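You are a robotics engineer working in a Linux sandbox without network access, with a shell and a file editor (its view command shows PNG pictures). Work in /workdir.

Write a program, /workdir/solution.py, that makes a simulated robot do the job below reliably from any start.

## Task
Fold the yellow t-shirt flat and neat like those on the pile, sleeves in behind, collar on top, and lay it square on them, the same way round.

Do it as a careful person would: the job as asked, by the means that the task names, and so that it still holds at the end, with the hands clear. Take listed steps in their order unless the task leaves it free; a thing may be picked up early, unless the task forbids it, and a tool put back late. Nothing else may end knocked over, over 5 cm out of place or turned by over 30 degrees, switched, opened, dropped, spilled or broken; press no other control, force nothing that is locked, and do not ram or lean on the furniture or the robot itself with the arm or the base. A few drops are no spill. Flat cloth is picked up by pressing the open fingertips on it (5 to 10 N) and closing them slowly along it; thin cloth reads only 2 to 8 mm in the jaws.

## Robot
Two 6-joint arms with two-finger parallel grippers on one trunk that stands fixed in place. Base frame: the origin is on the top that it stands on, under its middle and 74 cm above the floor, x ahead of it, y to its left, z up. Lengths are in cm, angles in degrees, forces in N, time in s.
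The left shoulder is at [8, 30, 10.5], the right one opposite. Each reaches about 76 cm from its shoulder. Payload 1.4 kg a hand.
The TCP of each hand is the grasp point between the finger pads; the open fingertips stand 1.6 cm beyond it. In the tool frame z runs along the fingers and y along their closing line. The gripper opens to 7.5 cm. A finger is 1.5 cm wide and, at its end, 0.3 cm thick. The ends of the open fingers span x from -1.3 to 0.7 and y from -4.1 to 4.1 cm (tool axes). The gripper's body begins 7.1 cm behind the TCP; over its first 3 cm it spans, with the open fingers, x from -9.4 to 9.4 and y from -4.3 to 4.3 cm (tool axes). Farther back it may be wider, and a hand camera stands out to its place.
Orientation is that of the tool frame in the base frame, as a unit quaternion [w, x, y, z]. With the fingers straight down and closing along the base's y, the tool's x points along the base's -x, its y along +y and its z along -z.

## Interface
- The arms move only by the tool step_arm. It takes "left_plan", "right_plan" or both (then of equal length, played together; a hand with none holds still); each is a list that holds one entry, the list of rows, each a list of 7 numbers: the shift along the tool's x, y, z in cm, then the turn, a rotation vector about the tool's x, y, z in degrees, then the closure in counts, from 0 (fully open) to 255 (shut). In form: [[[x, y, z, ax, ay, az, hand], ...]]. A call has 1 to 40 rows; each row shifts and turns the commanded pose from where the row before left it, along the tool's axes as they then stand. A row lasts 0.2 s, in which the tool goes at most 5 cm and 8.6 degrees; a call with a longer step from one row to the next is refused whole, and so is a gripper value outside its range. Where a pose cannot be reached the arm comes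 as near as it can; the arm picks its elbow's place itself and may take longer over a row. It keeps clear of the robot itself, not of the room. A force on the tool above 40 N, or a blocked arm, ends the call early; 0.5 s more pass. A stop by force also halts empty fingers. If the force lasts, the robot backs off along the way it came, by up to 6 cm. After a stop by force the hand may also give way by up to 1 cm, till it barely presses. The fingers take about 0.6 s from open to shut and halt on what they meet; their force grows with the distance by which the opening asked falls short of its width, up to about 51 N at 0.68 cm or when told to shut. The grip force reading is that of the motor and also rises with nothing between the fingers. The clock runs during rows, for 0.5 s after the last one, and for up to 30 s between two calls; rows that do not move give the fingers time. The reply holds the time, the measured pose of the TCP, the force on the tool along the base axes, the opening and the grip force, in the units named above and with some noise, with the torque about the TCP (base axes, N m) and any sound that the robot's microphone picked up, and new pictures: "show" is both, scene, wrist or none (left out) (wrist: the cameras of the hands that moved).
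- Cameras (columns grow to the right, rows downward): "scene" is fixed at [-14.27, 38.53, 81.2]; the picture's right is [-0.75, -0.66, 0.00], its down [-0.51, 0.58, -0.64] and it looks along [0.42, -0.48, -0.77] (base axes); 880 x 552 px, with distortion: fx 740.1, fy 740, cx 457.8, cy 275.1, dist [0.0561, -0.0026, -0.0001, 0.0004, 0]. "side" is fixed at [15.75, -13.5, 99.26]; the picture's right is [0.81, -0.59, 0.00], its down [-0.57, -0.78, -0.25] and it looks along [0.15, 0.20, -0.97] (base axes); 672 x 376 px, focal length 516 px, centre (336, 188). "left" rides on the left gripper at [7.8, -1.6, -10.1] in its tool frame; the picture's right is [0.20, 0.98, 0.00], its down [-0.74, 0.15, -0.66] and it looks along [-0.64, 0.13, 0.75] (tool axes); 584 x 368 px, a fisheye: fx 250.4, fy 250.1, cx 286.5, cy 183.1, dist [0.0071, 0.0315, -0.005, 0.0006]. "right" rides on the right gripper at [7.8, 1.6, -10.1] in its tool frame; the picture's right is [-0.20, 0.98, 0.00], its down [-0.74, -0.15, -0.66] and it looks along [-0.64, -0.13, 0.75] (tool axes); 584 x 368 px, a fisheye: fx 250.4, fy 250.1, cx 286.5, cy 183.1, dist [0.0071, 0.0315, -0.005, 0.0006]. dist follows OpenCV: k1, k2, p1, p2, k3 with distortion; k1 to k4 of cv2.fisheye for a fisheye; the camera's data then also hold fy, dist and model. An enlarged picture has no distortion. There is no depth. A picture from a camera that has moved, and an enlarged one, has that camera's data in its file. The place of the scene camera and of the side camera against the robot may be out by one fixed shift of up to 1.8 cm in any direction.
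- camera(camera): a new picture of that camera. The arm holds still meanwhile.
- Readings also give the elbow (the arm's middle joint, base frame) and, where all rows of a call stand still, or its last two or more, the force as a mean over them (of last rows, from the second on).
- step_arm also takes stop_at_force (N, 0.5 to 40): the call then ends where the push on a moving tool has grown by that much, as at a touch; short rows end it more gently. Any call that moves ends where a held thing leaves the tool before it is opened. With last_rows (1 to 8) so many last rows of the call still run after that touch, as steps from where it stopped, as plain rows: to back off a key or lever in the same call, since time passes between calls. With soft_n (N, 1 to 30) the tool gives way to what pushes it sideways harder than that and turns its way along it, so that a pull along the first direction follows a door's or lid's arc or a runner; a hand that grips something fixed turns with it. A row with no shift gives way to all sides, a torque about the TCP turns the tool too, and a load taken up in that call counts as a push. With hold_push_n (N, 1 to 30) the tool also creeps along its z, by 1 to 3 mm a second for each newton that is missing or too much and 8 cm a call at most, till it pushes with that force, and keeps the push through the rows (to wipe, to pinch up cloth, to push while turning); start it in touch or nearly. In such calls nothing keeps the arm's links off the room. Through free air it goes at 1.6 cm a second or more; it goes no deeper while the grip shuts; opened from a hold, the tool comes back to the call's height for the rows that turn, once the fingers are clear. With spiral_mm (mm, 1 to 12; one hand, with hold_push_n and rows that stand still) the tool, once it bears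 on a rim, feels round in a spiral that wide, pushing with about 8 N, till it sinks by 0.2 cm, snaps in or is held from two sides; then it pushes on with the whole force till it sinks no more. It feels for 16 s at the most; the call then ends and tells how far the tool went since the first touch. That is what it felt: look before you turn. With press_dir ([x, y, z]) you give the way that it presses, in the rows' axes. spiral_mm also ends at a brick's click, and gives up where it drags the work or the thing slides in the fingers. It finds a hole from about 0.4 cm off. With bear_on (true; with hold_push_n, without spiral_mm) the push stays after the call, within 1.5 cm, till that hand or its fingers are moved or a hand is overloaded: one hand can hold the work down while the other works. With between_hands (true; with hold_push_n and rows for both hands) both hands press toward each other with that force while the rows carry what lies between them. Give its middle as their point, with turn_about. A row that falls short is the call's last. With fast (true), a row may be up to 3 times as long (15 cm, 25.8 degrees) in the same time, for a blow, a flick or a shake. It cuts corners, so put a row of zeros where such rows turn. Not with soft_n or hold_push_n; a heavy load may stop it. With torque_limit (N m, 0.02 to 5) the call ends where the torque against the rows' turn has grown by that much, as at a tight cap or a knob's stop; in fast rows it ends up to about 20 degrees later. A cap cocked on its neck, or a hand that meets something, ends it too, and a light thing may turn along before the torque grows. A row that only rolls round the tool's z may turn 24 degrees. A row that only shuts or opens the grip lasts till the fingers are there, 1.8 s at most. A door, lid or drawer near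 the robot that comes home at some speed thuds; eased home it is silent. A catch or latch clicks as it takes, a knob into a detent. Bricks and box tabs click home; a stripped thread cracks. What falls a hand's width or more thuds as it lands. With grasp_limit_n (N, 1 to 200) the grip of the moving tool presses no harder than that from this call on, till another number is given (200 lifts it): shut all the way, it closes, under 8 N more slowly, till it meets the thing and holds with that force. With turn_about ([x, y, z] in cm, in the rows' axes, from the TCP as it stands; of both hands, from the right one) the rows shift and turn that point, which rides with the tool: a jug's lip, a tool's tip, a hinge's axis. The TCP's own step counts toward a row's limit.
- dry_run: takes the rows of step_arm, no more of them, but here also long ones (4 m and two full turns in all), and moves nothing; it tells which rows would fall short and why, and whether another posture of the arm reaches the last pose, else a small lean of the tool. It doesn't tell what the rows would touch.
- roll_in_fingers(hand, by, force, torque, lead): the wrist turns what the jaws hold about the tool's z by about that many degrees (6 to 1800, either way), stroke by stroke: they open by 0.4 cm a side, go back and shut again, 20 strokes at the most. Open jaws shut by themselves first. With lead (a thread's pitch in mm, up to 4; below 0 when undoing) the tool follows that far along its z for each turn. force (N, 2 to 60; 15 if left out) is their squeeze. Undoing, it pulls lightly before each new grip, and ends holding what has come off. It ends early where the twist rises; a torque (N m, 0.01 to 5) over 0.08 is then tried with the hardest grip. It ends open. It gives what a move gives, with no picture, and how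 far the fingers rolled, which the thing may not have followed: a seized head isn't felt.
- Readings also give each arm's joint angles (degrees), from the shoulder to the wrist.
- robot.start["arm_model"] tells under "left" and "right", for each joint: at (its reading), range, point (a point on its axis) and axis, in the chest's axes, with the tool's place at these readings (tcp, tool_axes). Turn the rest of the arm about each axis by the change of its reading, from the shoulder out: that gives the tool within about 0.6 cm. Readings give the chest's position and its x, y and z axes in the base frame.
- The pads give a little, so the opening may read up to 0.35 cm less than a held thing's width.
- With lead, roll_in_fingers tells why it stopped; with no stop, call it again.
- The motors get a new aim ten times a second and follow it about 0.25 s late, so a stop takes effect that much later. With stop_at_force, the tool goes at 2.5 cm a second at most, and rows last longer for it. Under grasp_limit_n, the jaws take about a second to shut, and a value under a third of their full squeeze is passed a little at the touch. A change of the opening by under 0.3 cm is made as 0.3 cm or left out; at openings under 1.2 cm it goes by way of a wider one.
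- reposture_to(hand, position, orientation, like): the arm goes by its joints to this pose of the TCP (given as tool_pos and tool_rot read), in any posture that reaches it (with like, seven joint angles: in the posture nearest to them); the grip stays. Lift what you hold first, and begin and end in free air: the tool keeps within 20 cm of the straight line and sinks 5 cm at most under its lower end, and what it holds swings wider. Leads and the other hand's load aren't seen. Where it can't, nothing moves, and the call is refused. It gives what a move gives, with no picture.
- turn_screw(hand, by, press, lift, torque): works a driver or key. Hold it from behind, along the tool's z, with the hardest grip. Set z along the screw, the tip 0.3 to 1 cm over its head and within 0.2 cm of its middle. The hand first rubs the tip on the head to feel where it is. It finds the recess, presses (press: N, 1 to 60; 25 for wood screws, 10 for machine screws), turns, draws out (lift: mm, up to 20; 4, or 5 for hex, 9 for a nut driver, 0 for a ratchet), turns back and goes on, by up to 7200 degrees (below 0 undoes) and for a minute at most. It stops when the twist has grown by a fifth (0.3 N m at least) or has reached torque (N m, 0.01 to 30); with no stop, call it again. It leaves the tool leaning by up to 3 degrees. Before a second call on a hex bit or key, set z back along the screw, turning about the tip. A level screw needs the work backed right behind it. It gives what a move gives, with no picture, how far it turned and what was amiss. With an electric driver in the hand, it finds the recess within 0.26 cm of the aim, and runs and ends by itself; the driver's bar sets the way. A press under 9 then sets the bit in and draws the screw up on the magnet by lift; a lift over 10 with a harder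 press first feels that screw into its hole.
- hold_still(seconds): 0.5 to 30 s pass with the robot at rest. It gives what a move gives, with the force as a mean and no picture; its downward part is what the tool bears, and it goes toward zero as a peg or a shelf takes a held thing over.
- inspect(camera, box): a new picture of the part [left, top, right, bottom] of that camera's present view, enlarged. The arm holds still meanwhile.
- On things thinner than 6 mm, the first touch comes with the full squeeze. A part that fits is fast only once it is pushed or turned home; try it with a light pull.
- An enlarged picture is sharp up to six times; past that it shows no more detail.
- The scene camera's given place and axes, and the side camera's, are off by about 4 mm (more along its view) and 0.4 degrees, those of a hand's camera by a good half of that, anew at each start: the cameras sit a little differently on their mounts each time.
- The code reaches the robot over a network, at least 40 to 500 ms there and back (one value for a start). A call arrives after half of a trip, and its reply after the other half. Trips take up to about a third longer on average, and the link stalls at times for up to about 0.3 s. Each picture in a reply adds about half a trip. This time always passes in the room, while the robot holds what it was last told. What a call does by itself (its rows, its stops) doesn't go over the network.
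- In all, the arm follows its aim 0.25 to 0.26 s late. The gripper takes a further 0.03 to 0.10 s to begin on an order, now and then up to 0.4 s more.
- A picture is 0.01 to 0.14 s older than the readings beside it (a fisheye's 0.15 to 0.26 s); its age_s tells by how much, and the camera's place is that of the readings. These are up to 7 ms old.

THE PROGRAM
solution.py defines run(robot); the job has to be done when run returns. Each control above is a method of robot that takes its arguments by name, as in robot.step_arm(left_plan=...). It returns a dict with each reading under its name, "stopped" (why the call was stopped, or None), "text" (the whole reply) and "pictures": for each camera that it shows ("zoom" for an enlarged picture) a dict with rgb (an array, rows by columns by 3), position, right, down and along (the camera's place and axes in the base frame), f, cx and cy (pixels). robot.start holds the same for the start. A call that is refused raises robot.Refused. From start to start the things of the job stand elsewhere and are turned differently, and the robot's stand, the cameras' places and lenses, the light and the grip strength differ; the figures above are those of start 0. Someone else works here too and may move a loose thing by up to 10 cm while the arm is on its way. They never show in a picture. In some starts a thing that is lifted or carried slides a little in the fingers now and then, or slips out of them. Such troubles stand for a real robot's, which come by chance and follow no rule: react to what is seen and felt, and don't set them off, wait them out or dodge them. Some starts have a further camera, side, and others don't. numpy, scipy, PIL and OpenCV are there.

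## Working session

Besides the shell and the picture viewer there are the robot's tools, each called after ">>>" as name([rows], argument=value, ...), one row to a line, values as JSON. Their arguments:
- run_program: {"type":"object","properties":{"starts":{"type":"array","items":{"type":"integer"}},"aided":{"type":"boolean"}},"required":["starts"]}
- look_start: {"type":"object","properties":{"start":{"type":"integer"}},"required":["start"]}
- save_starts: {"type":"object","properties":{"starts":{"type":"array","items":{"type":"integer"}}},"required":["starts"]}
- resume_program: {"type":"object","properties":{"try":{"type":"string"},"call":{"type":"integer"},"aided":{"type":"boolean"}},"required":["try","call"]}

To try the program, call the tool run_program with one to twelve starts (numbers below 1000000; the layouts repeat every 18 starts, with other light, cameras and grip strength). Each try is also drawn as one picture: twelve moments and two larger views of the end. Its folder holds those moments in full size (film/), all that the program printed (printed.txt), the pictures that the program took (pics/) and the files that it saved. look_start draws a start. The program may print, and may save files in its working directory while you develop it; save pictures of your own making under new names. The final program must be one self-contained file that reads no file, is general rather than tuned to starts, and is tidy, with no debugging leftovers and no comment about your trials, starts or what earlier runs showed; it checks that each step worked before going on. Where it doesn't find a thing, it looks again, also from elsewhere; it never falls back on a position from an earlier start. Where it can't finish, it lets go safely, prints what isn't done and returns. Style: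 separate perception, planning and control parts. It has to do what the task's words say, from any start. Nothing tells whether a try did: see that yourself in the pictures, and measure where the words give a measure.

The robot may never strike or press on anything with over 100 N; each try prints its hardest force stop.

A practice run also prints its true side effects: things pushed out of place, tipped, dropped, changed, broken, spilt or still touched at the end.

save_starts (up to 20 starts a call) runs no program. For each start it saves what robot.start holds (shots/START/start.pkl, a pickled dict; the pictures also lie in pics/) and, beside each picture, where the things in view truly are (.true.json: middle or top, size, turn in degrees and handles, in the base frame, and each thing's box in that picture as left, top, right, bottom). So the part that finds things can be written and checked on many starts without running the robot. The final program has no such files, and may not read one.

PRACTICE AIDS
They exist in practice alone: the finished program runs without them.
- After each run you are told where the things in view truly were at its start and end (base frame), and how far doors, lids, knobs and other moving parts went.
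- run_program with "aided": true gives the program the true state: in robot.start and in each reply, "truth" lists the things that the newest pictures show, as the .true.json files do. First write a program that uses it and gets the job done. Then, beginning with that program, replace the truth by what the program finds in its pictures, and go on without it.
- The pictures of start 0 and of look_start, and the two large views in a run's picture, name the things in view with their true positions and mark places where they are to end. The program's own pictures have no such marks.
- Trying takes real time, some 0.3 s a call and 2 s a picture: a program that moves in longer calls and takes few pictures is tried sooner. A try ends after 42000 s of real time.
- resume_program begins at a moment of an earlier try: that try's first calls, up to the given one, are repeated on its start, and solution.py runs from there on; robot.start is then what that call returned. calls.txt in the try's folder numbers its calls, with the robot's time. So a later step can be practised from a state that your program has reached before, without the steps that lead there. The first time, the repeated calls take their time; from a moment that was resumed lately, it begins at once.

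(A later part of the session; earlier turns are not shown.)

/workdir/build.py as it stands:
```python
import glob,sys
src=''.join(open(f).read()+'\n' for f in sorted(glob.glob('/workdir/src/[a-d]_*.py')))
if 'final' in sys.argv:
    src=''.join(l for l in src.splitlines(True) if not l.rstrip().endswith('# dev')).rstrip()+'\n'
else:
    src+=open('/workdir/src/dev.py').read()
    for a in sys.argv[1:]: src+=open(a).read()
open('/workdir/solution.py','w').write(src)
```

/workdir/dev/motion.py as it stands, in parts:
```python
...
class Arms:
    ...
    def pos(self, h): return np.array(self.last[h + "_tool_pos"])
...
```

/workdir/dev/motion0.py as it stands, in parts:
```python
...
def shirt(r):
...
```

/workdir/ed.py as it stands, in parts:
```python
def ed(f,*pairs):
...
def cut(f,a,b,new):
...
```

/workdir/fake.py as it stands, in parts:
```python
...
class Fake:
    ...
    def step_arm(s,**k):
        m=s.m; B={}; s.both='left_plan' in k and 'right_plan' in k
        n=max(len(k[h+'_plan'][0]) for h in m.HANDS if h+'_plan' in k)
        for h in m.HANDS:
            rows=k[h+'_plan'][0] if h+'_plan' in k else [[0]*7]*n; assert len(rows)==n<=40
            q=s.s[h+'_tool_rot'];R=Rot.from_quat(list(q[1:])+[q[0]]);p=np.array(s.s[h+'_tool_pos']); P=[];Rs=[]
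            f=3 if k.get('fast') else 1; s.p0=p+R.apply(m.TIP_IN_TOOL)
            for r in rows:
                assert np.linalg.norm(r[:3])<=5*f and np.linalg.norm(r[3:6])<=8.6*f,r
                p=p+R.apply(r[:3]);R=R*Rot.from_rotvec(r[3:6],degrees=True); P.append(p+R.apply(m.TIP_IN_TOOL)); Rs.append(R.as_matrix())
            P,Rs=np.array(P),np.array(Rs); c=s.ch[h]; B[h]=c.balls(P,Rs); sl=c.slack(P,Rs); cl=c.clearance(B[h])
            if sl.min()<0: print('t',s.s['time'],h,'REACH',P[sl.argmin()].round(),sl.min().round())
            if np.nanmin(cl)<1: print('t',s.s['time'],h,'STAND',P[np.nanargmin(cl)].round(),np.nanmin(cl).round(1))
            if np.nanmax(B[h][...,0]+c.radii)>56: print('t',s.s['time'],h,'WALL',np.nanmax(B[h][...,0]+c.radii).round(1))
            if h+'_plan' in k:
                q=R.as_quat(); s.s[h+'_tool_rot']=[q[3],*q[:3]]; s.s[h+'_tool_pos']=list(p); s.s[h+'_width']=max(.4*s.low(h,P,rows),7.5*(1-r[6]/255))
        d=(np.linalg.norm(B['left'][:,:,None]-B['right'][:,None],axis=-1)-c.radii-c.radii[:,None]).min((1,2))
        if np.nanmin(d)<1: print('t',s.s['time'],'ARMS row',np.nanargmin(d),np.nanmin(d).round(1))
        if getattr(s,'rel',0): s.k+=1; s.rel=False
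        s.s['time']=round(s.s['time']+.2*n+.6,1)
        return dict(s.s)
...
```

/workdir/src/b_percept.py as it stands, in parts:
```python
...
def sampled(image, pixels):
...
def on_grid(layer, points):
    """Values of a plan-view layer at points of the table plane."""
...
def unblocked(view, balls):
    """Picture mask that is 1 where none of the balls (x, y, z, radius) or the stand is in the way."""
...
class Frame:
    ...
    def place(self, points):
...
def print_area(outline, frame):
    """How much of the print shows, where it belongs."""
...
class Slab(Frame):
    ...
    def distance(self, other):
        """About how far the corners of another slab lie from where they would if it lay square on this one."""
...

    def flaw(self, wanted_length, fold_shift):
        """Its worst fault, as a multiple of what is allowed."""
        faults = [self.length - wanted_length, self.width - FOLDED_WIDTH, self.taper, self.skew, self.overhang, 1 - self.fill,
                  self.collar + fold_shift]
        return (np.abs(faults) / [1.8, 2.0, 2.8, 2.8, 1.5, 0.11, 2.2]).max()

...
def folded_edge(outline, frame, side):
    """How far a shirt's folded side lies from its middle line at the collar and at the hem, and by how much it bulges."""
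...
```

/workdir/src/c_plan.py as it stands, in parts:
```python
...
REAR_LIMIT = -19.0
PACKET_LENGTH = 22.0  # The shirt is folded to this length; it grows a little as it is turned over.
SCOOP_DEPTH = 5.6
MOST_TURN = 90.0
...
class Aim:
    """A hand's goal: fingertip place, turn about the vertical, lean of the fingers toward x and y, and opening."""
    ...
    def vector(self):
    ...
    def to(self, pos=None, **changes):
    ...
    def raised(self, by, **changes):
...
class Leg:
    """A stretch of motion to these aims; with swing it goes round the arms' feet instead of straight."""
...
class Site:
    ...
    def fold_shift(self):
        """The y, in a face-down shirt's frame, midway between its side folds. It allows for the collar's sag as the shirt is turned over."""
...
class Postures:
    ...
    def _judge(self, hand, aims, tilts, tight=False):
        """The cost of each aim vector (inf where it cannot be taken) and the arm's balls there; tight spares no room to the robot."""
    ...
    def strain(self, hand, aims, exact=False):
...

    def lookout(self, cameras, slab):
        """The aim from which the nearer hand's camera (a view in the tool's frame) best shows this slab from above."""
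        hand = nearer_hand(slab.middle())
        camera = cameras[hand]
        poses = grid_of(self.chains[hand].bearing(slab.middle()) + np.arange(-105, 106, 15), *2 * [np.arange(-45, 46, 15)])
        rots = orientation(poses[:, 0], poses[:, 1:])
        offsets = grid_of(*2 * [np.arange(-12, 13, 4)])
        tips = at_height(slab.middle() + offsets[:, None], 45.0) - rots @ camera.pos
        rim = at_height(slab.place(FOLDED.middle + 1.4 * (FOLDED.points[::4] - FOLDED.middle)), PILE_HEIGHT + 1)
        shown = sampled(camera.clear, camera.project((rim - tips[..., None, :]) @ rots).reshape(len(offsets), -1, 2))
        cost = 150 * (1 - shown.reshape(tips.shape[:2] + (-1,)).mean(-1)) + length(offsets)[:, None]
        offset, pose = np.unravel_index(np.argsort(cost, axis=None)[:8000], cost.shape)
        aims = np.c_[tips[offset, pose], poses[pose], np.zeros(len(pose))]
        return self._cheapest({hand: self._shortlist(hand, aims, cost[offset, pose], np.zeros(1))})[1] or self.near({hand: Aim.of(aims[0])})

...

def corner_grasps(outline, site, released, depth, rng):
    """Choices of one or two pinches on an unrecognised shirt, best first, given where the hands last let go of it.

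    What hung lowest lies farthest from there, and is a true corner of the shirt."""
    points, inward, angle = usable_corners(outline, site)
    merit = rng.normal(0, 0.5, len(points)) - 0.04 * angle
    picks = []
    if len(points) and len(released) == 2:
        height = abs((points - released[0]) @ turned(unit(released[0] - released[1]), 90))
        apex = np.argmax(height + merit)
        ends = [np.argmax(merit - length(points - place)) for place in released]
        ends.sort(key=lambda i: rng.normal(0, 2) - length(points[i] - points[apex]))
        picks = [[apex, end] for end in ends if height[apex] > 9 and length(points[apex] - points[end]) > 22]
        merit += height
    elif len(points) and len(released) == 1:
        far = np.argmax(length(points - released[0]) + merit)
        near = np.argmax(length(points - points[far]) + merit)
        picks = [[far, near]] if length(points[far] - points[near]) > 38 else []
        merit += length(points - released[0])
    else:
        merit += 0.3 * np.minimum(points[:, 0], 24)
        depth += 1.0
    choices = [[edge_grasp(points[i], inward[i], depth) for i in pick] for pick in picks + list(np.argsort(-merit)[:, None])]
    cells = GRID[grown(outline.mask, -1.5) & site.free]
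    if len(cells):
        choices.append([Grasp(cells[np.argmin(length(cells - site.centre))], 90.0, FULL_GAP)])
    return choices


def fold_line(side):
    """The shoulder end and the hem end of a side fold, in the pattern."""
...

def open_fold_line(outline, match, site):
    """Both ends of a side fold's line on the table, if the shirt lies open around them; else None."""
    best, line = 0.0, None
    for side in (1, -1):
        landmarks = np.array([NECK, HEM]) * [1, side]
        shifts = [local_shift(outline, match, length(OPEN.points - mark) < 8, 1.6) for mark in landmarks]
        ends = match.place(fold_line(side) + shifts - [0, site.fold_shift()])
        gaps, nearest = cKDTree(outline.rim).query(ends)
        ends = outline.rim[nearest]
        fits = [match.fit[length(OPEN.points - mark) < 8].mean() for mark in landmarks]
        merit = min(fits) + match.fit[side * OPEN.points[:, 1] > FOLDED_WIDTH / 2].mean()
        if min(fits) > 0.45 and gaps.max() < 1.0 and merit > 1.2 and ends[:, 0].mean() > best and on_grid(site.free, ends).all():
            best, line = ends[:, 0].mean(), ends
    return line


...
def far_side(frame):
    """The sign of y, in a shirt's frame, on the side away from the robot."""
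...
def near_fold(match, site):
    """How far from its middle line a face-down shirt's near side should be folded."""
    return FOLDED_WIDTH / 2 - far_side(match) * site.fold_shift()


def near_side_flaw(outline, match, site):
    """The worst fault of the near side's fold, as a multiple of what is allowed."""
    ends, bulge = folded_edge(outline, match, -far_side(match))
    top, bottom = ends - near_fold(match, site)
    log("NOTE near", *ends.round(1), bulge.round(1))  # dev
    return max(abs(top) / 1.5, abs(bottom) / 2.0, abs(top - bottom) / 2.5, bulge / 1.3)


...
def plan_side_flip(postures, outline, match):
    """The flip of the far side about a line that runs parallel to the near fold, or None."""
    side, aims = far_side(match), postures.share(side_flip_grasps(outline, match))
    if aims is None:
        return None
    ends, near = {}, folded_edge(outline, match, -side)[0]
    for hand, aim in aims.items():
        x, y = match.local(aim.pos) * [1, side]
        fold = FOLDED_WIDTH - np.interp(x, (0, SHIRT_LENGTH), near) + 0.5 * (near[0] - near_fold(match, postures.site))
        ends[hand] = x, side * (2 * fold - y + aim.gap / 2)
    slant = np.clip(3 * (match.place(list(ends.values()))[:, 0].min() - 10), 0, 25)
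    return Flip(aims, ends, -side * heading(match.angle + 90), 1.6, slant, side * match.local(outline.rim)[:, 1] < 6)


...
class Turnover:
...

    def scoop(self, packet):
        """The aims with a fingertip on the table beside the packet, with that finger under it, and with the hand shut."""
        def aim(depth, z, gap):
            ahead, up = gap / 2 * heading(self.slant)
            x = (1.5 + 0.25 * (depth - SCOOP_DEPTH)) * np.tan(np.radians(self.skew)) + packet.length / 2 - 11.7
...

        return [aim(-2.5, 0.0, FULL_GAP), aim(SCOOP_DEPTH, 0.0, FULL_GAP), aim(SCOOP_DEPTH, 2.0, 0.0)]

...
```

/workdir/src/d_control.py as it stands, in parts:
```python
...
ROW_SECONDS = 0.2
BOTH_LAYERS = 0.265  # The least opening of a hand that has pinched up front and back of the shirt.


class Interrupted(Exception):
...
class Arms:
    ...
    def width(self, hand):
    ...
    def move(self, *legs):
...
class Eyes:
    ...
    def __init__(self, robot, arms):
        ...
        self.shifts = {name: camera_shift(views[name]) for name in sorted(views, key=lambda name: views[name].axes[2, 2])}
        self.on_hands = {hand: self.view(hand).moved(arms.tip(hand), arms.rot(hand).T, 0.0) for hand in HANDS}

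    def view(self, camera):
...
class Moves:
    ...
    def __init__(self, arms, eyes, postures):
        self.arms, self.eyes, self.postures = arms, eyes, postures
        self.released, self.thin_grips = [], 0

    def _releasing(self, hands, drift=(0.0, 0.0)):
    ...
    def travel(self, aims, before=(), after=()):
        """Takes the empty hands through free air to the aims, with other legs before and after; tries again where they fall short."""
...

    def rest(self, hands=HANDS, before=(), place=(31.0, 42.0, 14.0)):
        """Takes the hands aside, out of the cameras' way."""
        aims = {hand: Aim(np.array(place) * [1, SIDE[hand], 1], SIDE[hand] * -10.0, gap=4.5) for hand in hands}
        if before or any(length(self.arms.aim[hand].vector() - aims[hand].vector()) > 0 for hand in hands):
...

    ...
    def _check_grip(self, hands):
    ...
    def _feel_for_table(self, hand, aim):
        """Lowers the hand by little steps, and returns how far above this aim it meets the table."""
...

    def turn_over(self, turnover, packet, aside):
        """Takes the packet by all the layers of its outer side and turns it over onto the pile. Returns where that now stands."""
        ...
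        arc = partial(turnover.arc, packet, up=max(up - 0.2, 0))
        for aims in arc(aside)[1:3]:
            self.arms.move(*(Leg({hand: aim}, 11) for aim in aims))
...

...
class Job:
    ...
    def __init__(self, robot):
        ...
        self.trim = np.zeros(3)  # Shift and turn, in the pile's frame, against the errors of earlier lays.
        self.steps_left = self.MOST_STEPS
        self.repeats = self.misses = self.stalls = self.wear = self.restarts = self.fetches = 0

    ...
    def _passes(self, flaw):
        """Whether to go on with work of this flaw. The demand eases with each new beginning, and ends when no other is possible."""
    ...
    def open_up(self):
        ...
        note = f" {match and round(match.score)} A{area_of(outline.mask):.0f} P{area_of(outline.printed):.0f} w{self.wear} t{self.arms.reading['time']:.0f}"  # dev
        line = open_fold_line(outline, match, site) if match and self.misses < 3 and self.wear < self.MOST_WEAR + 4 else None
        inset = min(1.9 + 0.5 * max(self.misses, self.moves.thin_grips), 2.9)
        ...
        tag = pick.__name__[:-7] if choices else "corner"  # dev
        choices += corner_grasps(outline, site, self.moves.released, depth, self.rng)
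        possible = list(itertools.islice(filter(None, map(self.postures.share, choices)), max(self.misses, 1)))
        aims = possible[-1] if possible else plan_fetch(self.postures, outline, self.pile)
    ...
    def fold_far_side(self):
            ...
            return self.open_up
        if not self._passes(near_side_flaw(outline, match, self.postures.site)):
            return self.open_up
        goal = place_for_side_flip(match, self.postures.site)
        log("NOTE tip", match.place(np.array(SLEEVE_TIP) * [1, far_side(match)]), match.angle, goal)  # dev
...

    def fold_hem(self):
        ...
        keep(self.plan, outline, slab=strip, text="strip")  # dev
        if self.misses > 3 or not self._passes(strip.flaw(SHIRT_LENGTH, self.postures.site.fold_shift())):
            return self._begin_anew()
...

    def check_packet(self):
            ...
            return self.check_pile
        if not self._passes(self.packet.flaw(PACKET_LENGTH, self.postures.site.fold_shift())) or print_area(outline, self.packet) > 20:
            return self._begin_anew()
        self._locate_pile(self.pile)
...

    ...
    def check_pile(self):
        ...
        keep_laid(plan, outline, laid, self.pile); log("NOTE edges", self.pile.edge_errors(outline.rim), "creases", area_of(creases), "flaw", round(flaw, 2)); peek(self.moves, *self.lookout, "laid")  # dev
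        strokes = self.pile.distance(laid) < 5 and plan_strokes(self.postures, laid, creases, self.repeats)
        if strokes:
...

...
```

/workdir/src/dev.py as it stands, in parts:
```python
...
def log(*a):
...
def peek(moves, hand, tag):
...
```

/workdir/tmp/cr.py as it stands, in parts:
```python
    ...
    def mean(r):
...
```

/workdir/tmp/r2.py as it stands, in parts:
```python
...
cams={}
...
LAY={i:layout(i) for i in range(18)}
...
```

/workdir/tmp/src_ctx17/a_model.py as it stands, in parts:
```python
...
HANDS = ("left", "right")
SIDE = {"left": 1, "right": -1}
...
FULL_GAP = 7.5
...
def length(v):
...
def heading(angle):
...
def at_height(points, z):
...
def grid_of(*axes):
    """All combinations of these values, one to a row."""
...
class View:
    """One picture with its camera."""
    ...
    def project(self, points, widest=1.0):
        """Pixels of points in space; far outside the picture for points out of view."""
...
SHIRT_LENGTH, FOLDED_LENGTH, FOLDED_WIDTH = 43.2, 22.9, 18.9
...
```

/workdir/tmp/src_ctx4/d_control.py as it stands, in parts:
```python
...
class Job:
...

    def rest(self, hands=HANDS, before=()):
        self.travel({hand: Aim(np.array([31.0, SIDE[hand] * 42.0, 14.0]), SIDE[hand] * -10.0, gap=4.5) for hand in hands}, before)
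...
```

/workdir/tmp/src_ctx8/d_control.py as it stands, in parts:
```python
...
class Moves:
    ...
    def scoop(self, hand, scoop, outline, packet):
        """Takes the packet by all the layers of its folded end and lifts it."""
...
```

```bash
cd /workdir && rm -rf tmp/src_ctx18 && cp -r src tmp/src_ctx18 && cat ed.py && cat > tmp/e1.py <<'E'
from ed import *
ed('c','''PACKET_LENGTH = 22.0  # The shirt is folded to this length; it grows a little as it is turned over.
''','''PACKET_LENGTH, PACKET_WIDTH = 22.0, 18.4  # The shirt is folded to this size; it grows a little as it is turned over.
''',
'''    return FOLDED_WIDTH / 2 - far_side(match) * site.fold_shift()


def near_side_flaw(outline, match, site):
    """The worst fault of the near side's fold, as a multiple of what is allowed."""
    ends, bulge = folded_edge(outline, match, -far_side(match))
    top, bottom = ends - near_fold(match, site)
    log("NOTE near", *ends.round(1), bulge.round(1))  # dev
    return max(abs(top) / 1.5, abs(bottom) / 2.0, abs(top - bottom) / 2.5, bulge / 1.3)
''','''    return PACKET_WIDTH / 2 - far_side(match) * site.fold_shift()


def near_side_faults(outline, match, site):
    """How much too far out the near fold lies at the collar and at the hem, and its worst fault as a multiple of what is allowed."""
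    ends, bulge = folded_edge(outline, match, -far_side(match))
    top, bottom = errors = ends - near_fold(match, site)
    log("NOTE near", *ends.round(1), bulge.round(1))  # dev
    return errors, max(abs(top) / 1.5, abs(bottom) / 2.0, abs(top - bottom) / 2.5, bulge / 1.3)
''',
'fold = FOLDED_WIDTH - np.interp','fold = PACKET_WIDTH - np.interp',
'''def open_fold_line(outline, match, site):
    """Both ends of a side fold's line on the table, if the shirt lies open around them; else None."""''',
'''def open_fold_line(outline, match, site, trims):
    """Both ends of a side fold's line on the table, moved outward by that side's trims, if the shirt lies open around them; else None."""''',
'ends = match.place(fold_line(side) + shifts - [0, site.fold_shift()])','ends = match.place(fold_line(side) + shifts + np.outer(side * trims[side] - site.fold_shift(), [0, 1]))',
'def corner_grasps(outline, site, released, depth, rng):','def corner_grasps(outline, site, released, depth, chance):',
'''    What hung lowest lies farthest from there, and is a true corner of the shirt."""''','''    What hung lowest lies farthest from there, and is mostly a true corner of the shirt. chance gives numbers that vary the choice."""''',
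'merit = rng.normal(0, 0.5, len(points)) - 0.04 * angle','merit = chance(len(points)) - 0.04 * angle',
'rng.normal(0, 2) - length','4 * chance() - length',
'''    def scoop(self, packet):''','''    def scoop(self, packet, deeper=0.0):''',
'aim(SCOOP_DEPTH, 0.0, FULL_GAP), aim(SCOOP_DEPTH, 2.0, 0.0)]','aim(SCOOP_DEPTH + deeper, 0.0, FULL_GAP), aim(SCOOP_DEPTH + deeper, 2.0, 0.0)]',
'''    def lookout(self, cameras, slab):''','''    def resting(self, views):
        """Aims beside the work at which the arms hide little of it from the fixed cameras. A hand swings out only toward one of those."""
        work = at_height(self.site.centre + grid_of(np.arange(-16, 17, 2), np.arange(-26, 27, 2)), 0.0)
        choices, shown, costs = {}, [], []
        for hand, chain in self.chains.items():
            side, outmost = SIDE[hand], max(SIDE[hand] * view.pos[1] for view in views) - 6
            usual = Aim(np.array([31.0, side * 42.0, 14.0]), side * -10.0, gap=4.5)
            swung = [usual.to(at_height(chain.foot + radius * heading(side * bearing), 18.0), yaw=side * (bearing - 36.0))
                     for radius in (18, 28) for bearing in (45, 60, 75, 90)]
            choices[hand] = [usual] + [aim for aim in swung if side * aim.pos[1] < outmost or on_grid(self.site.table, aim.pos + [0, side * 10, 0])]
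            balls = self._judge(hand, np.array([aim.vector() for aim in choices[hand]]), np.arange(0.0, 61, 3))[1]
            shown.append(np.array([[sampled(unblocked(view, np.c_[arm, chain.radii]), view.project(work)) > 0.99 for view in views] for arm in balls]))
            costs.append(np.array([0.002 * length(aim.pos - usual.pos) for aim in choices[hand]]))
        merit = (shown[0][:, None] & shown[1]).any(2).mean(-1) - costs[0][:, None] - costs[1]
        return {hand: choices[hand][i] for hand, i in zip(HANDS, np.unravel_index(np.argmax(merit), merit.shape))}

    def lookout(self, cameras, slab):''')
ed('b','''    def flaw(self, wanted_length, fold_shift):''','''    def flaw(self, wanted_length, wanted_width, fold_shift):''',
'self.width - FOLDED_WIDTH, self.taper','self.width - wanted_width, self.taper')
ed('d','''BOTH_LAYERS = 0.265  # The least opening of a hand that has pinched up front and back of the shirt.
''','''BOTH_LAYERS = 0.265  # The least opening of a hand that has pinched up front and back of the shirt.
ALL_LAYERS = 0.86  # The opening of a hand that holds the packet; the deeper its bite, the more it reads.
''',
'''        self.on_hands = {hand''','''        self.fixed = [View(robot.start["pictures"][name], shift) for name, shift in self.shifts.items()]
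        self.on_hands = {hand''',
'''        self.released, self.thin_grips = [], 0
''','''        self.resting, self.released, self.thin_grips = postures.resting(eyes.fixed), [], 0
        log("NOTE resting", [aim.pos for aim in self.resting.values()])  # dev
''',
'''    def rest(self, hands=HANDS, before=(), place=(31.0, 42.0, 14.0)):''','''    def rest(self, hands=HANDS, before=()):''',
'''{hand: Aim(np.array(place) * [1, SIDE[hand], 1], SIDE[hand] * -10.0, gap=4.5) for hand in hands}''','''{hand: self.resting[hand] for hand in hands}''',
'''        self.steps_left = self.MOST_STEPS
''','''        self.fold_trims = {side: np.zeros(2) for side in (1, -1)}  # The same for the ends of either side's first fold.
        self.steps_left = self.MOST_STEPS
''',
'line = open_fold_line(outline, match, site) if match','line = open_fold_line(outline, match, site, self.fold_trims) if match',
'''        choices += corner_grasps(outline, site, self.moves.released, depth, self.rng)
''','''        chance = partial(self.rng.normal, 0, np.clip(0.5 * (self.repeats - 7), 0.5, 4))
        choices += corner_grasps(outline, site, self.moves.released, depth, chance)
''',
'''        if not self._passes(near_side_flaw(outline, match, self.postures.site)):
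            return self.open_up
''','''        errors, flaw = near_side_faults(outline, match, self.postures.site)
        if self.repeats == 0:
            self.fold_trims[far_side(match)] = np.clip(self.fold_trims[far_side(match)] - 0.7 * errors, -1.5, 1.5)
        if not self._passes(flaw):
            return self.open_up
''',
'strip.flaw(SHIRT_LENGTH, self','strip.flaw(SHIRT_LENGTH, PACKET_WIDTH, self',
'''        if not self._passes(self.packet.flaw(PACKET_LENGTH, self.postures.site.fold_shift())) or print_area(outline, self.packet) > 20:
''','''        flaw = self.packet.flaw(PACKET_LENGTH, PACKET_WIDTH, self.postures.site.fold_shift())
        if not self._passes(flaw) or print_area(outline, self.packet) > 20:
''',
'self.pile.distance(laid) < 5 and','self.pile.distance(laid) < 3.3 and')
cut('d','    def turn_over(self, turnover, packet, aside):','        for aims in arc(aside)[1:3]:','''    def _scoop(self, turnover, packet):
        """Slides a finger under the packet's outer side and takes it by all its layers. Returns how far above its aim it met the table."""
        hand, start = turnover.hand, turnover.scoop(packet)[0]
        self.travel({hand: start.raised(8.0)}, after=[Leg({hand: start.raised(3.0)}, 12)])
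        log("NOTE packet", [*packet.origin, packet.angle, packet.length, packet.width, turnover.way]); peek(self, hand, "before")  # dev
        table = self._feel_for_table(hand, start)
        log("NOTE z0", table + 0.2)  # dev
        for deeper in (0.0, 2.0):
            _, inside, shut = turnover.scoop(packet, deeper)
            under = {hand: inside.raised(table + 0.2)}
            self.arms.move(Leg({hand: start.raised(table + 0.2)}, 4), Leg(under, 6), Leg(under), Leg({hand: shut}, seconds=0.8), Leg({hand: shut}))
            if self.arms.width(hand) > ALL_LAYERS - 0.15:
                break
            log("NOTE shallow", self.arms.width(hand))  # dev
            start = inside
        self._check_grip([hand])
        peek(self, hand, "shut")  # dev
        return table

    def turn_over(self, turnover, packet, aside):
        """Turns the packet over onto the pile, and returns where that now stands. A deeper bite leaves less cloth behind the hand."""
        hand, arc = turnover.hand, partial(turnover.arc, packet, up=max(self._scoop(turnover, packet), 0))
        aside -= turnover.way * np.clip(11 * (self.arms.width(hand) - ALL_LAYERS), -1.6, 1.2)
''')
E
PYTHONPATH=. python tmp/e1.py && sed -n '/def _scoop/,/def stroke/p' src/d_control.py && sed -i 's/max(.4\*s.low/max(.8*s.low/' fake.py && python build.py && time python fake.py 8 heap,up,first,strip,pack,piled && grep -E "NOTE|STEP" tmp/fake_start8/log.txt | head -40
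```

```text
def ed(f,*pairs):
    f='/workdir/src/'+{'a':'a_model.py','b':'b_percept.py','c':'c_plan.py','d':'d_control.py'}.get(f,f); s=open(f).read()
    for a,b in zip(pairs[::2],pairs[1::2]):
        assert s.count(a)==1,(s.count(a),a); s=s.replace(a,b)
    open(f,'w').write(s)
def cut(f,a,b,new):
    f='/workdir/src/'+{'a':'a_model.py','b':'b_percept.py','c':'c_plan.py','d':'d_control.py'}.get(f,f); s=open(f).read(); i=s.index(a); j=s.index(b,i) if b else len(s); open(f,'w').write(s[:i]+new+s[j:])
    def _scoop(self, turnover, packet):
        """Slides a finger under the packet's outer side and takes it by all its layers. Returns how far above its aim it met the table."""
        hand, start = turnover.hand, turnover.scoop(packet)[0]
        self.travel({hand: start.raised(8.0)}, after=[Leg({hand: start.raised(3.0)}, 12)])
        log("NOTE packet", [*packet.origin, packet.angle, packet.length, packet.width, turnover.way]); peek(self, hand, "before")  # dev
        table = self._feel_for_table(hand, start)
        log("NOTE z0", table + 0.2)  # dev
        for deeper in (0.0, 2.0):
            _, inside, shut = turnover.scoop(packet, deeper)
            under = {hand: inside.raised(table + 0.2)}
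            self.arms.move(Leg({hand: start.raised(table + 0.2)}, 4), Leg(under, 6), Leg(under), Leg({hand: shut}, seconds=0.8), Leg({hand: shut}))
            if self.arms.width(hand) > ALL_LAYERS - 0.15:
                break
            log("NOTE shallow", self.arms.width(hand))  # dev
            start = inside
        self._check_grip([hand])
        peek(self, hand, "shut")  # dev
        return table

    def turn_over(self, turnover, packet, aside):
        """Turns the packet over onto the pile, and returns where that now stands. A deeper bite leaves less cloth behind the hand."""
        hand, arc = turnover.hand, partial(turnover.arc, packet, up=max(self._scoop(turnover, packet), 0))
        aside -= turnover.way * np.clip(11 * (self.arms.width(hand) - ALL_LAYERS), -1.6, 1.2)
        for aims in arc(aside)[1:3]:
            self.arms.move(*(Leg({hand: aim}, 11) for aim in aims))
            self._check_grip([hand])
            peek(self, hand, "stands" if aims[-1].pos[2] > 9 else "down")  # dev
        pile = self.postures.site.pile
        slide = turnover.way * pile_slide(PlanView([self.eyes.view(hand)], [], PILE_RIM_HEIGHT), pile, turnover.way)
        log("NOTE slide", slide)  # dev
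        *_, lay, leave = arc(aside + slide)
        self.arms.move(Leg({hand: lay[-1].raised(0.3 * abs(slide))}, 6), *(Leg({hand: aim}, 11, 0.6) for aim in leave))
        self.released = []
        return Frame(pile.place([0, slide]), pile.angle)

    def stroke(self, stops):
t 25.2 left WALL 59.7
t 25.2 right WALL 59.7
shove left [19. 12. -0.] [16. 11. -0.] 7
shove right [ 18. -15.  -0.] [ 18. -16.  -0.] 7
shove left [26. 11. -0.] [38. 15. -1.] -26
shove right [ 28. -16.  -0.] [ 28. -10.  -0.] -26
t 68.6 right WALL 59.9
shove left [34. 12. -1.] [38. 23. -1.] 97
shove left [40. 23. -1.] [39. 30. -1.] 45
shove left [37. 28. -1.] [37. 31. -1.] 0
NOTE resting [array([31., 42., 14.]), array([ 31., -42.,  14.])]
STEP survey 0.0
NOTE relocate 0.71 1.12
NOTE correction [-0.7  0.3  0.   0.2  0.6  0.2]
STEP open_up 7.6
STEP open_up 18.8
STEP fold_far_side 33.6
NOTE near 9.5 9.4 0.1
NOTE flaw 0.63
NOTE tip [49.9  7.7] 267.4472330556705 Frame(origin=array([21.7, 19.5]), angle=-86.0)
STEP fold_far_side 41.0
NOTE near 9.6 9.4 0.1
NOTE flaw 0.66
NOTE tip [47.5 10.1] 273.4579484441995 None
NOTE flaw 0.24
STEP fold_hem 52.2
NOTE flaw 0.4
STEP fold_hem 60.0
NOTE flaw 0.43
STEP check_packet 72.2
NOTE flaw 0.36
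NOTE relocate 0.71 1.11
NOTE correction [ 0.5 -0.7 -0.  -0.6 -0.4 -0.1]
NOTE turnover (1, 45, 30, np.float64(0.0))
STEP carry 78.8
NOTE berth [-10.6 -15.3] -131.41015155187685
STEP carry 86.6
NOTE relocate 0.69 1.13
NOTE berth [-2.5 -7.6] -41.605142336624795
STEP carry 96.0
NOTE relocate 0.69 1.08
NOTE berth [-1.1 -2.9] 0.16533677947472825
STEP carry 104.6
NOTE relocate 0.7 1.08
NOTE berth [-0.  0.] 0.41084272391088916
NOTE packet [np.float64(26.952579111468836), np.float64(27.29561193536154), np.float64(21.41887685607489), np.float64(21.493196140128212), np.float64(18.885306701494763), 1]
NOTE z0 -1.4006009802142143
NOTE slide 0.7190882227707146
STEP check_pile 127.4
NOTE edges [ 0.1 -0.4 -0.1 -0.5] creases 0.0 flaw 0.2
real	0m18.699s
user	0m18.458s
sys	0m0.408s
```

```bash
cd /workdir && sed -i 's/- 0.7 \* errors/- 0.6 * errors/' src/d_control.py && cat > tmp/r5.py <<'E'
__name__='x'
exec(open('tmp/r2.py').read())
t=time.time()
for n,views in sorted(cams.items()):
    r=LAY[n%18][2].resting(views)
    if any(a.pos[2]>14 for a in r.values()): print(n,r)
print(time.time()-t)
for n,views in sorted(cams.items())[:12]:
    r=LAY[n%18][2].resting(views[:1]); print(n,views[0].pos,[a.pos for a in r.values()],[LAY[n%18][2].strain(h,[a]) for h,a in r.items()])
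E
python tmp/r5.py; python build.py; python fake.py 9 heap,up,first,strip,pack,piled | tail -3
```

```text
122 without side []
4.795038938522339
0 [-14.3  38.5  81.2] [array([31., 42., 14.]), array([ 31., -42.,  14.])] [np.float64(0.0), np.float64(0.0)]
1 [  2.1 -66.   64.6] [array([31., 42., 14.]), array([  6., -58.,  18.])] [np.float64(0.0), np.float64(2.6999999999999997)]
2 [ 13.2 -53.5  82. ] [array([31., 42., 14.]), array([ 10.7, -47.4,  18. ])] [np.float64(0.0), np.float64(4.5)]
3 [66.5 11.5 84.8] [array([31., 42., 14.]), array([ 31., -42.,  14.])] [np.float64(0.0), np.float64(0.0)]
4 [ 28.4 -49.6  83.6] [array([31., 42., 14.]), array([ 18.7, -42.7,  18. ])] [np.float64(0.0), np.float64(4.5)]
5 [-23.  59.  60.] [array([31., 42., 14.]), array([ 31., -42.,  14.])] [np.float64(0.0), np.float64(0.0)]
6 [ 92.9 -66.6  79.5] [array([31., 42., 14.]), array([ 31., -42.,  14.])] [np.float64(0.0), np.float64(0.0)]
7 [  8.7 -52.7  81.8] [array([31., 42., 14.]), array([ 15. , -45.6,  18. ])] [np.float64(0.0), np.float64(4.5)]
8 [-13.9 -56.3  69.3] [array([31., 42., 14.]), array([ 31., -42.,  14.])] [np.float64(0.0), np.float64(0.0)]
9 [23.1 47.  87.4] [array([31., 42., 14.]), array([ 31., -42.,  14.])] [np.float64(0.0), np.float64(0.0)]
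10 [-18.4 -53.3  73.2] [array([31., 42., 14.]), array([ 31., -42.,  14.])] [np.float64(0.0), np.float64(0.0)]
11 [ 3.4 63.3 72.1] [array([ 6., 48., 18.]), array([ 31., -42.,  14.])] [np.float64(4.5), np.float64(0.0)]
shove right [ 23. -11.  -0.] [ 38. -15.  -1.] 26
shove right [ 31. -13.  -0.] [ 27. -34.  -0.] 80
shove right [ 29. -32.  -0.] [ 22. -32.   0.] -1
```

```bash
cd /workdir && cat > tmp/r6.py <<'E'
__name__='x'
exec(open('tmp/r2.py').read())
for n,views in ((405,cams[405]),(9,cams[9][:1]),(0,cams[0][:1]),(10,cams[10][:1])):
    pile,site,P=LAY[n%18]
    work = at_height(site.centre + grid_of(np.arange(-16, 17, 2), np.arange(-26, 27, 2)), 0.0)
    h='left' if views[0].pos[1]>0 else 'right'
    print(n,site.centre)
    for z in (14,18):
      for r in (18,28,35):
        print(z,r,['%.2f'%np.any([sampled(unblocked(v,balls(P,h,(*(np.array([6,30])+r*heading(be)),z),be-36)),v.project(work))>.99 for v in views],0).mean() for be in (26,45,60,75,90)])
E
python tmp/r6.py
```

```text
122 without side []
405 [32.  0.]
14 18 ['0.71', '0.71', '0.72', '0.74', '0.79']
14 28 ['0.86', '0.90', '0.93', '0.96', '1.00']
14 35 ['0.94', '0.98', '1.00', '1.00', '1.00']
18 18 ['0.67', '0.68', '0.70', '0.71', '0.73']
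18 28 ['0.80', '0.83', '0.85', '0.86', '0.88']
18 35 ['0.90', '0.94', '0.97', '0.99', '1.00']
9 [32.  0.]
14 18 ['0.91', '1.00', '1.00', '1.00', '1.00']
14 28 ['0.92', '1.00', '1.00', '1.00', '1.00']
14 35 ['0.92', '1.00', '1.00', '1.00', '1.00']
18 18 ['0.87', '0.98', '1.00', '1.00', '1.00']
18 28 ['0.87', '1.00', '1.00', '1.00', '1.00']
18 35 ['0.90', '1.00', '1.00', '1.00', '1.00']
0 [32.  0.]
14 18 ['0.75', '0.76', '0.77', '0.76', '0.76']
14 28 ['0.86', '0.92', '0.95', '0.97', '0.98']
14 35 ['0.93', '1.00', '1.00', '1.00', '1.00']
18 18 ['0.73', '0.74', '0.74', '0.71', '0.68']
18 28 ['0.80', '0.85', '0.88', '0.90', '0.91']
18 35 ['0.90', '0.96', '1.00', '1.00', '1.00']
10 [28.8  0. ]
14 18 ['0.44', '0.43', '0.39', '0.36', '0.34']
14 28 ['0.68', '0.68', '0.69', '0.69', '0.68']
14 35 ['0.78', '0.82', '0.85', '0.87', '0.88']
18 18 ['0.38', '0.35', '0.29', '0.23', '0.21']
18 28 ['0.61', '0.61', '0.60', '0.58', '0.56']
18 35 ['0.74', '0.76', '0.78', '0.79', '0.78']
```

```bash
cd /workdir && cat > tmp/e1.py <<'E'
from ed import *
cut('c','    def resting(self, views):','    def lookout(self','''    def resting(self, views):
        """Aims beside the work at which the arms hide little of it from the fixed cameras.

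        There may be a wall beside the table, so a hand swings out beyond it only as far as one of them stands."""
        work = at_height(self.site.centre + grid_of(np.arange(-16, 17, 2), np.arange(-26, 27, 2)), 0.0)
        radius, bearing = grid_of((28, 18, 35), (26, 45, 60, 75, 90)).T
        choices, shown, costs = [], [], []
        for hand, chain in self.chains.items():
            side = SIDE[hand]
            places = at_height(chain.foot + radius[:, None] * heading(side * bearing), 14.0)
            roomy = on_grid(self.site.table, places + [0, side * 10, 0]) | (side * places[:, 1] < max(side * view.pos[1] for view in views) - 6)
            choices.append([Aim(place, yaw, gap=4.5) for place, yaw in zip(places, side * (bearing - 36.0))])
            strain, balls = self._judge(hand, np.array([aim.vector() for aim in choices[-1]]), np.arange(0.0, 61, 3))
            shown.append(np.array([[sampled(unblocked(view, np.c_[arm, chain.radii]), view.project(work)) > 0.99 for view in views] for arm in balls]))
            costs.append(length(places - places[0]) * np.where(roomy & (strain < np.inf), 0.0015, 1.0))
        merit = (shown[0][:, None] & shown[1]).any(2).mean(-1) - costs[0][:, None] - costs[1]
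        return {hand: aims[i] for hand, aims, i in zip(HANDS, choices, np.unravel_index(np.argmax(merit), merit.shape))}

''')
E
PYTHONPATH=. python tmp/e1.py; python tmp/r5.py; python build.py; python fake.py 9 heap,up,first,strip,pack,piled | tail -3; tail -3 tmp/fake_start9/log.txt
```

```text
122 without side []
11.110109090805054
0 [-14.3  38.5  81.2] [array([30.8, 54.7, 14. ]), array([ 31.2, -42.3,  14. ])] [np.float64(1.7999999999999998), np.float64(0.0)]
1 [  2.1 -66.   64.6] [array([31.1, 42.3, 14. ]), array([  6., -48.,  14.])] [np.float64(0.0), np.float64(0.0)]
2 [ 13.2 -53.5  82. ] [array([31.2, 42.3, 14. ]), array([ 10.7, -47.4,  14. ])] [np.float64(0.0), np.float64(0.0)]
3 [66.5 11.5 84.8] [array([31.2, 42.3, 14. ]), array([ 31.2, -42.3,  14. ])] [np.float64(0.0), np.float64(0.0)]
4 [ 28.4 -49.6  83.6] [array([31.2, 42.3, 14. ]), array([ 18.7, -42.7,  14. ])] [np.float64(0.0), np.float64(0.0)]
5 [-23.  59.  60.] [array([37.4, 45.3, 14. ]), array([ 31.2, -42.3,  14. ])] [np.float64(1.7999999999999998), np.float64(0.0)]
6 [ 92.9 -66.6  79.5] [array([31.2, 42.3, 14. ]), array([ 31.2, -42.3,  14. ])] [np.float64(0.0), np.float64(0.0)]
7 [  8.7 -52.7  81.8] [array([31.2, 42.3, 14. ]), array([ 15. , -45.6,  14. ])] [np.float64(0.0), np.float64(0.0)]
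8 [-13.9 -56.3  69.3] [array([31.2, 42.3, 14. ]), array([ 37.5, -45.4,  14. ])] [np.float64(0.0), np.float64(1.7999999999999998)]
9 [23.1 47.  87.4] [array([31.2, 42.3, 14. ]), array([ 31.2, -42.3,  14. ])] [np.float64(0.0), np.float64(0.0)]
10 [-18.4 -53.3  73.2] [array([31.1, 42.3, 14. ]), array([ 37.4, -45.3,  14. ])] [np.float64(0.0), np.float64(1.7999999999999998)]
11 [ 3.4 63.3 72.1] [array([ 6., 48., 14.]), array([ 31.2, -42.3,  14. ])] [np.float64(0.0), np.float64(0.0)]
shove right [ 23. -11.  -0.] [ 38. -15.  -1.] 26
shove right [ 31. -13.  -0.] [ 27. -34.  -0.] 80
shove right [ 29. -32.  -0.] [ 22. -32.   0.] -1
NOTE edges [ 0.3 -0.5  0.3 -0.7] creases 0.0 flaw 0.28
      picture 45 right t=None
== h 6 laid tip [ 10.1 -52.8  35.9] 0.0
```

```bash
cd /workdir && sed -i 's/a.pos\[2\]>14/abs(a.pos[0]-31.2)>1/' tmp/r5.py && python tmp/r5.py | head -5; grep -n "CAP, REDO" solution.py
```

```text
122 without side []
405 {'left': Aim(pos=array([31.2, 42.3, 14. ]), yaw=np.float64(-10.0), lean=(0.0, 0.0), gap=4.5), 'right': Aim(pos=array([ 23.5, -60.3,  14. ]), yaw=np.float64(-24.0), lean=(0.0, 0.0), gap=4.5)}
11.099337577819824
0 [-14.3  38.5  81.2] [array([30.8, 54.7, 14. ]), array([ 31.2, -42.3,  14. ])] [np.float64(1.7999999999999998), np.float64(0.0)]
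1 [  2.1 -66.   64.6] [array([31.1, 42.3, 14. ]), array([  6., -48.,  14.])] [np.float64(0.0), np.float64(0.0)]
2072:CAP, REDO = 900, True
```

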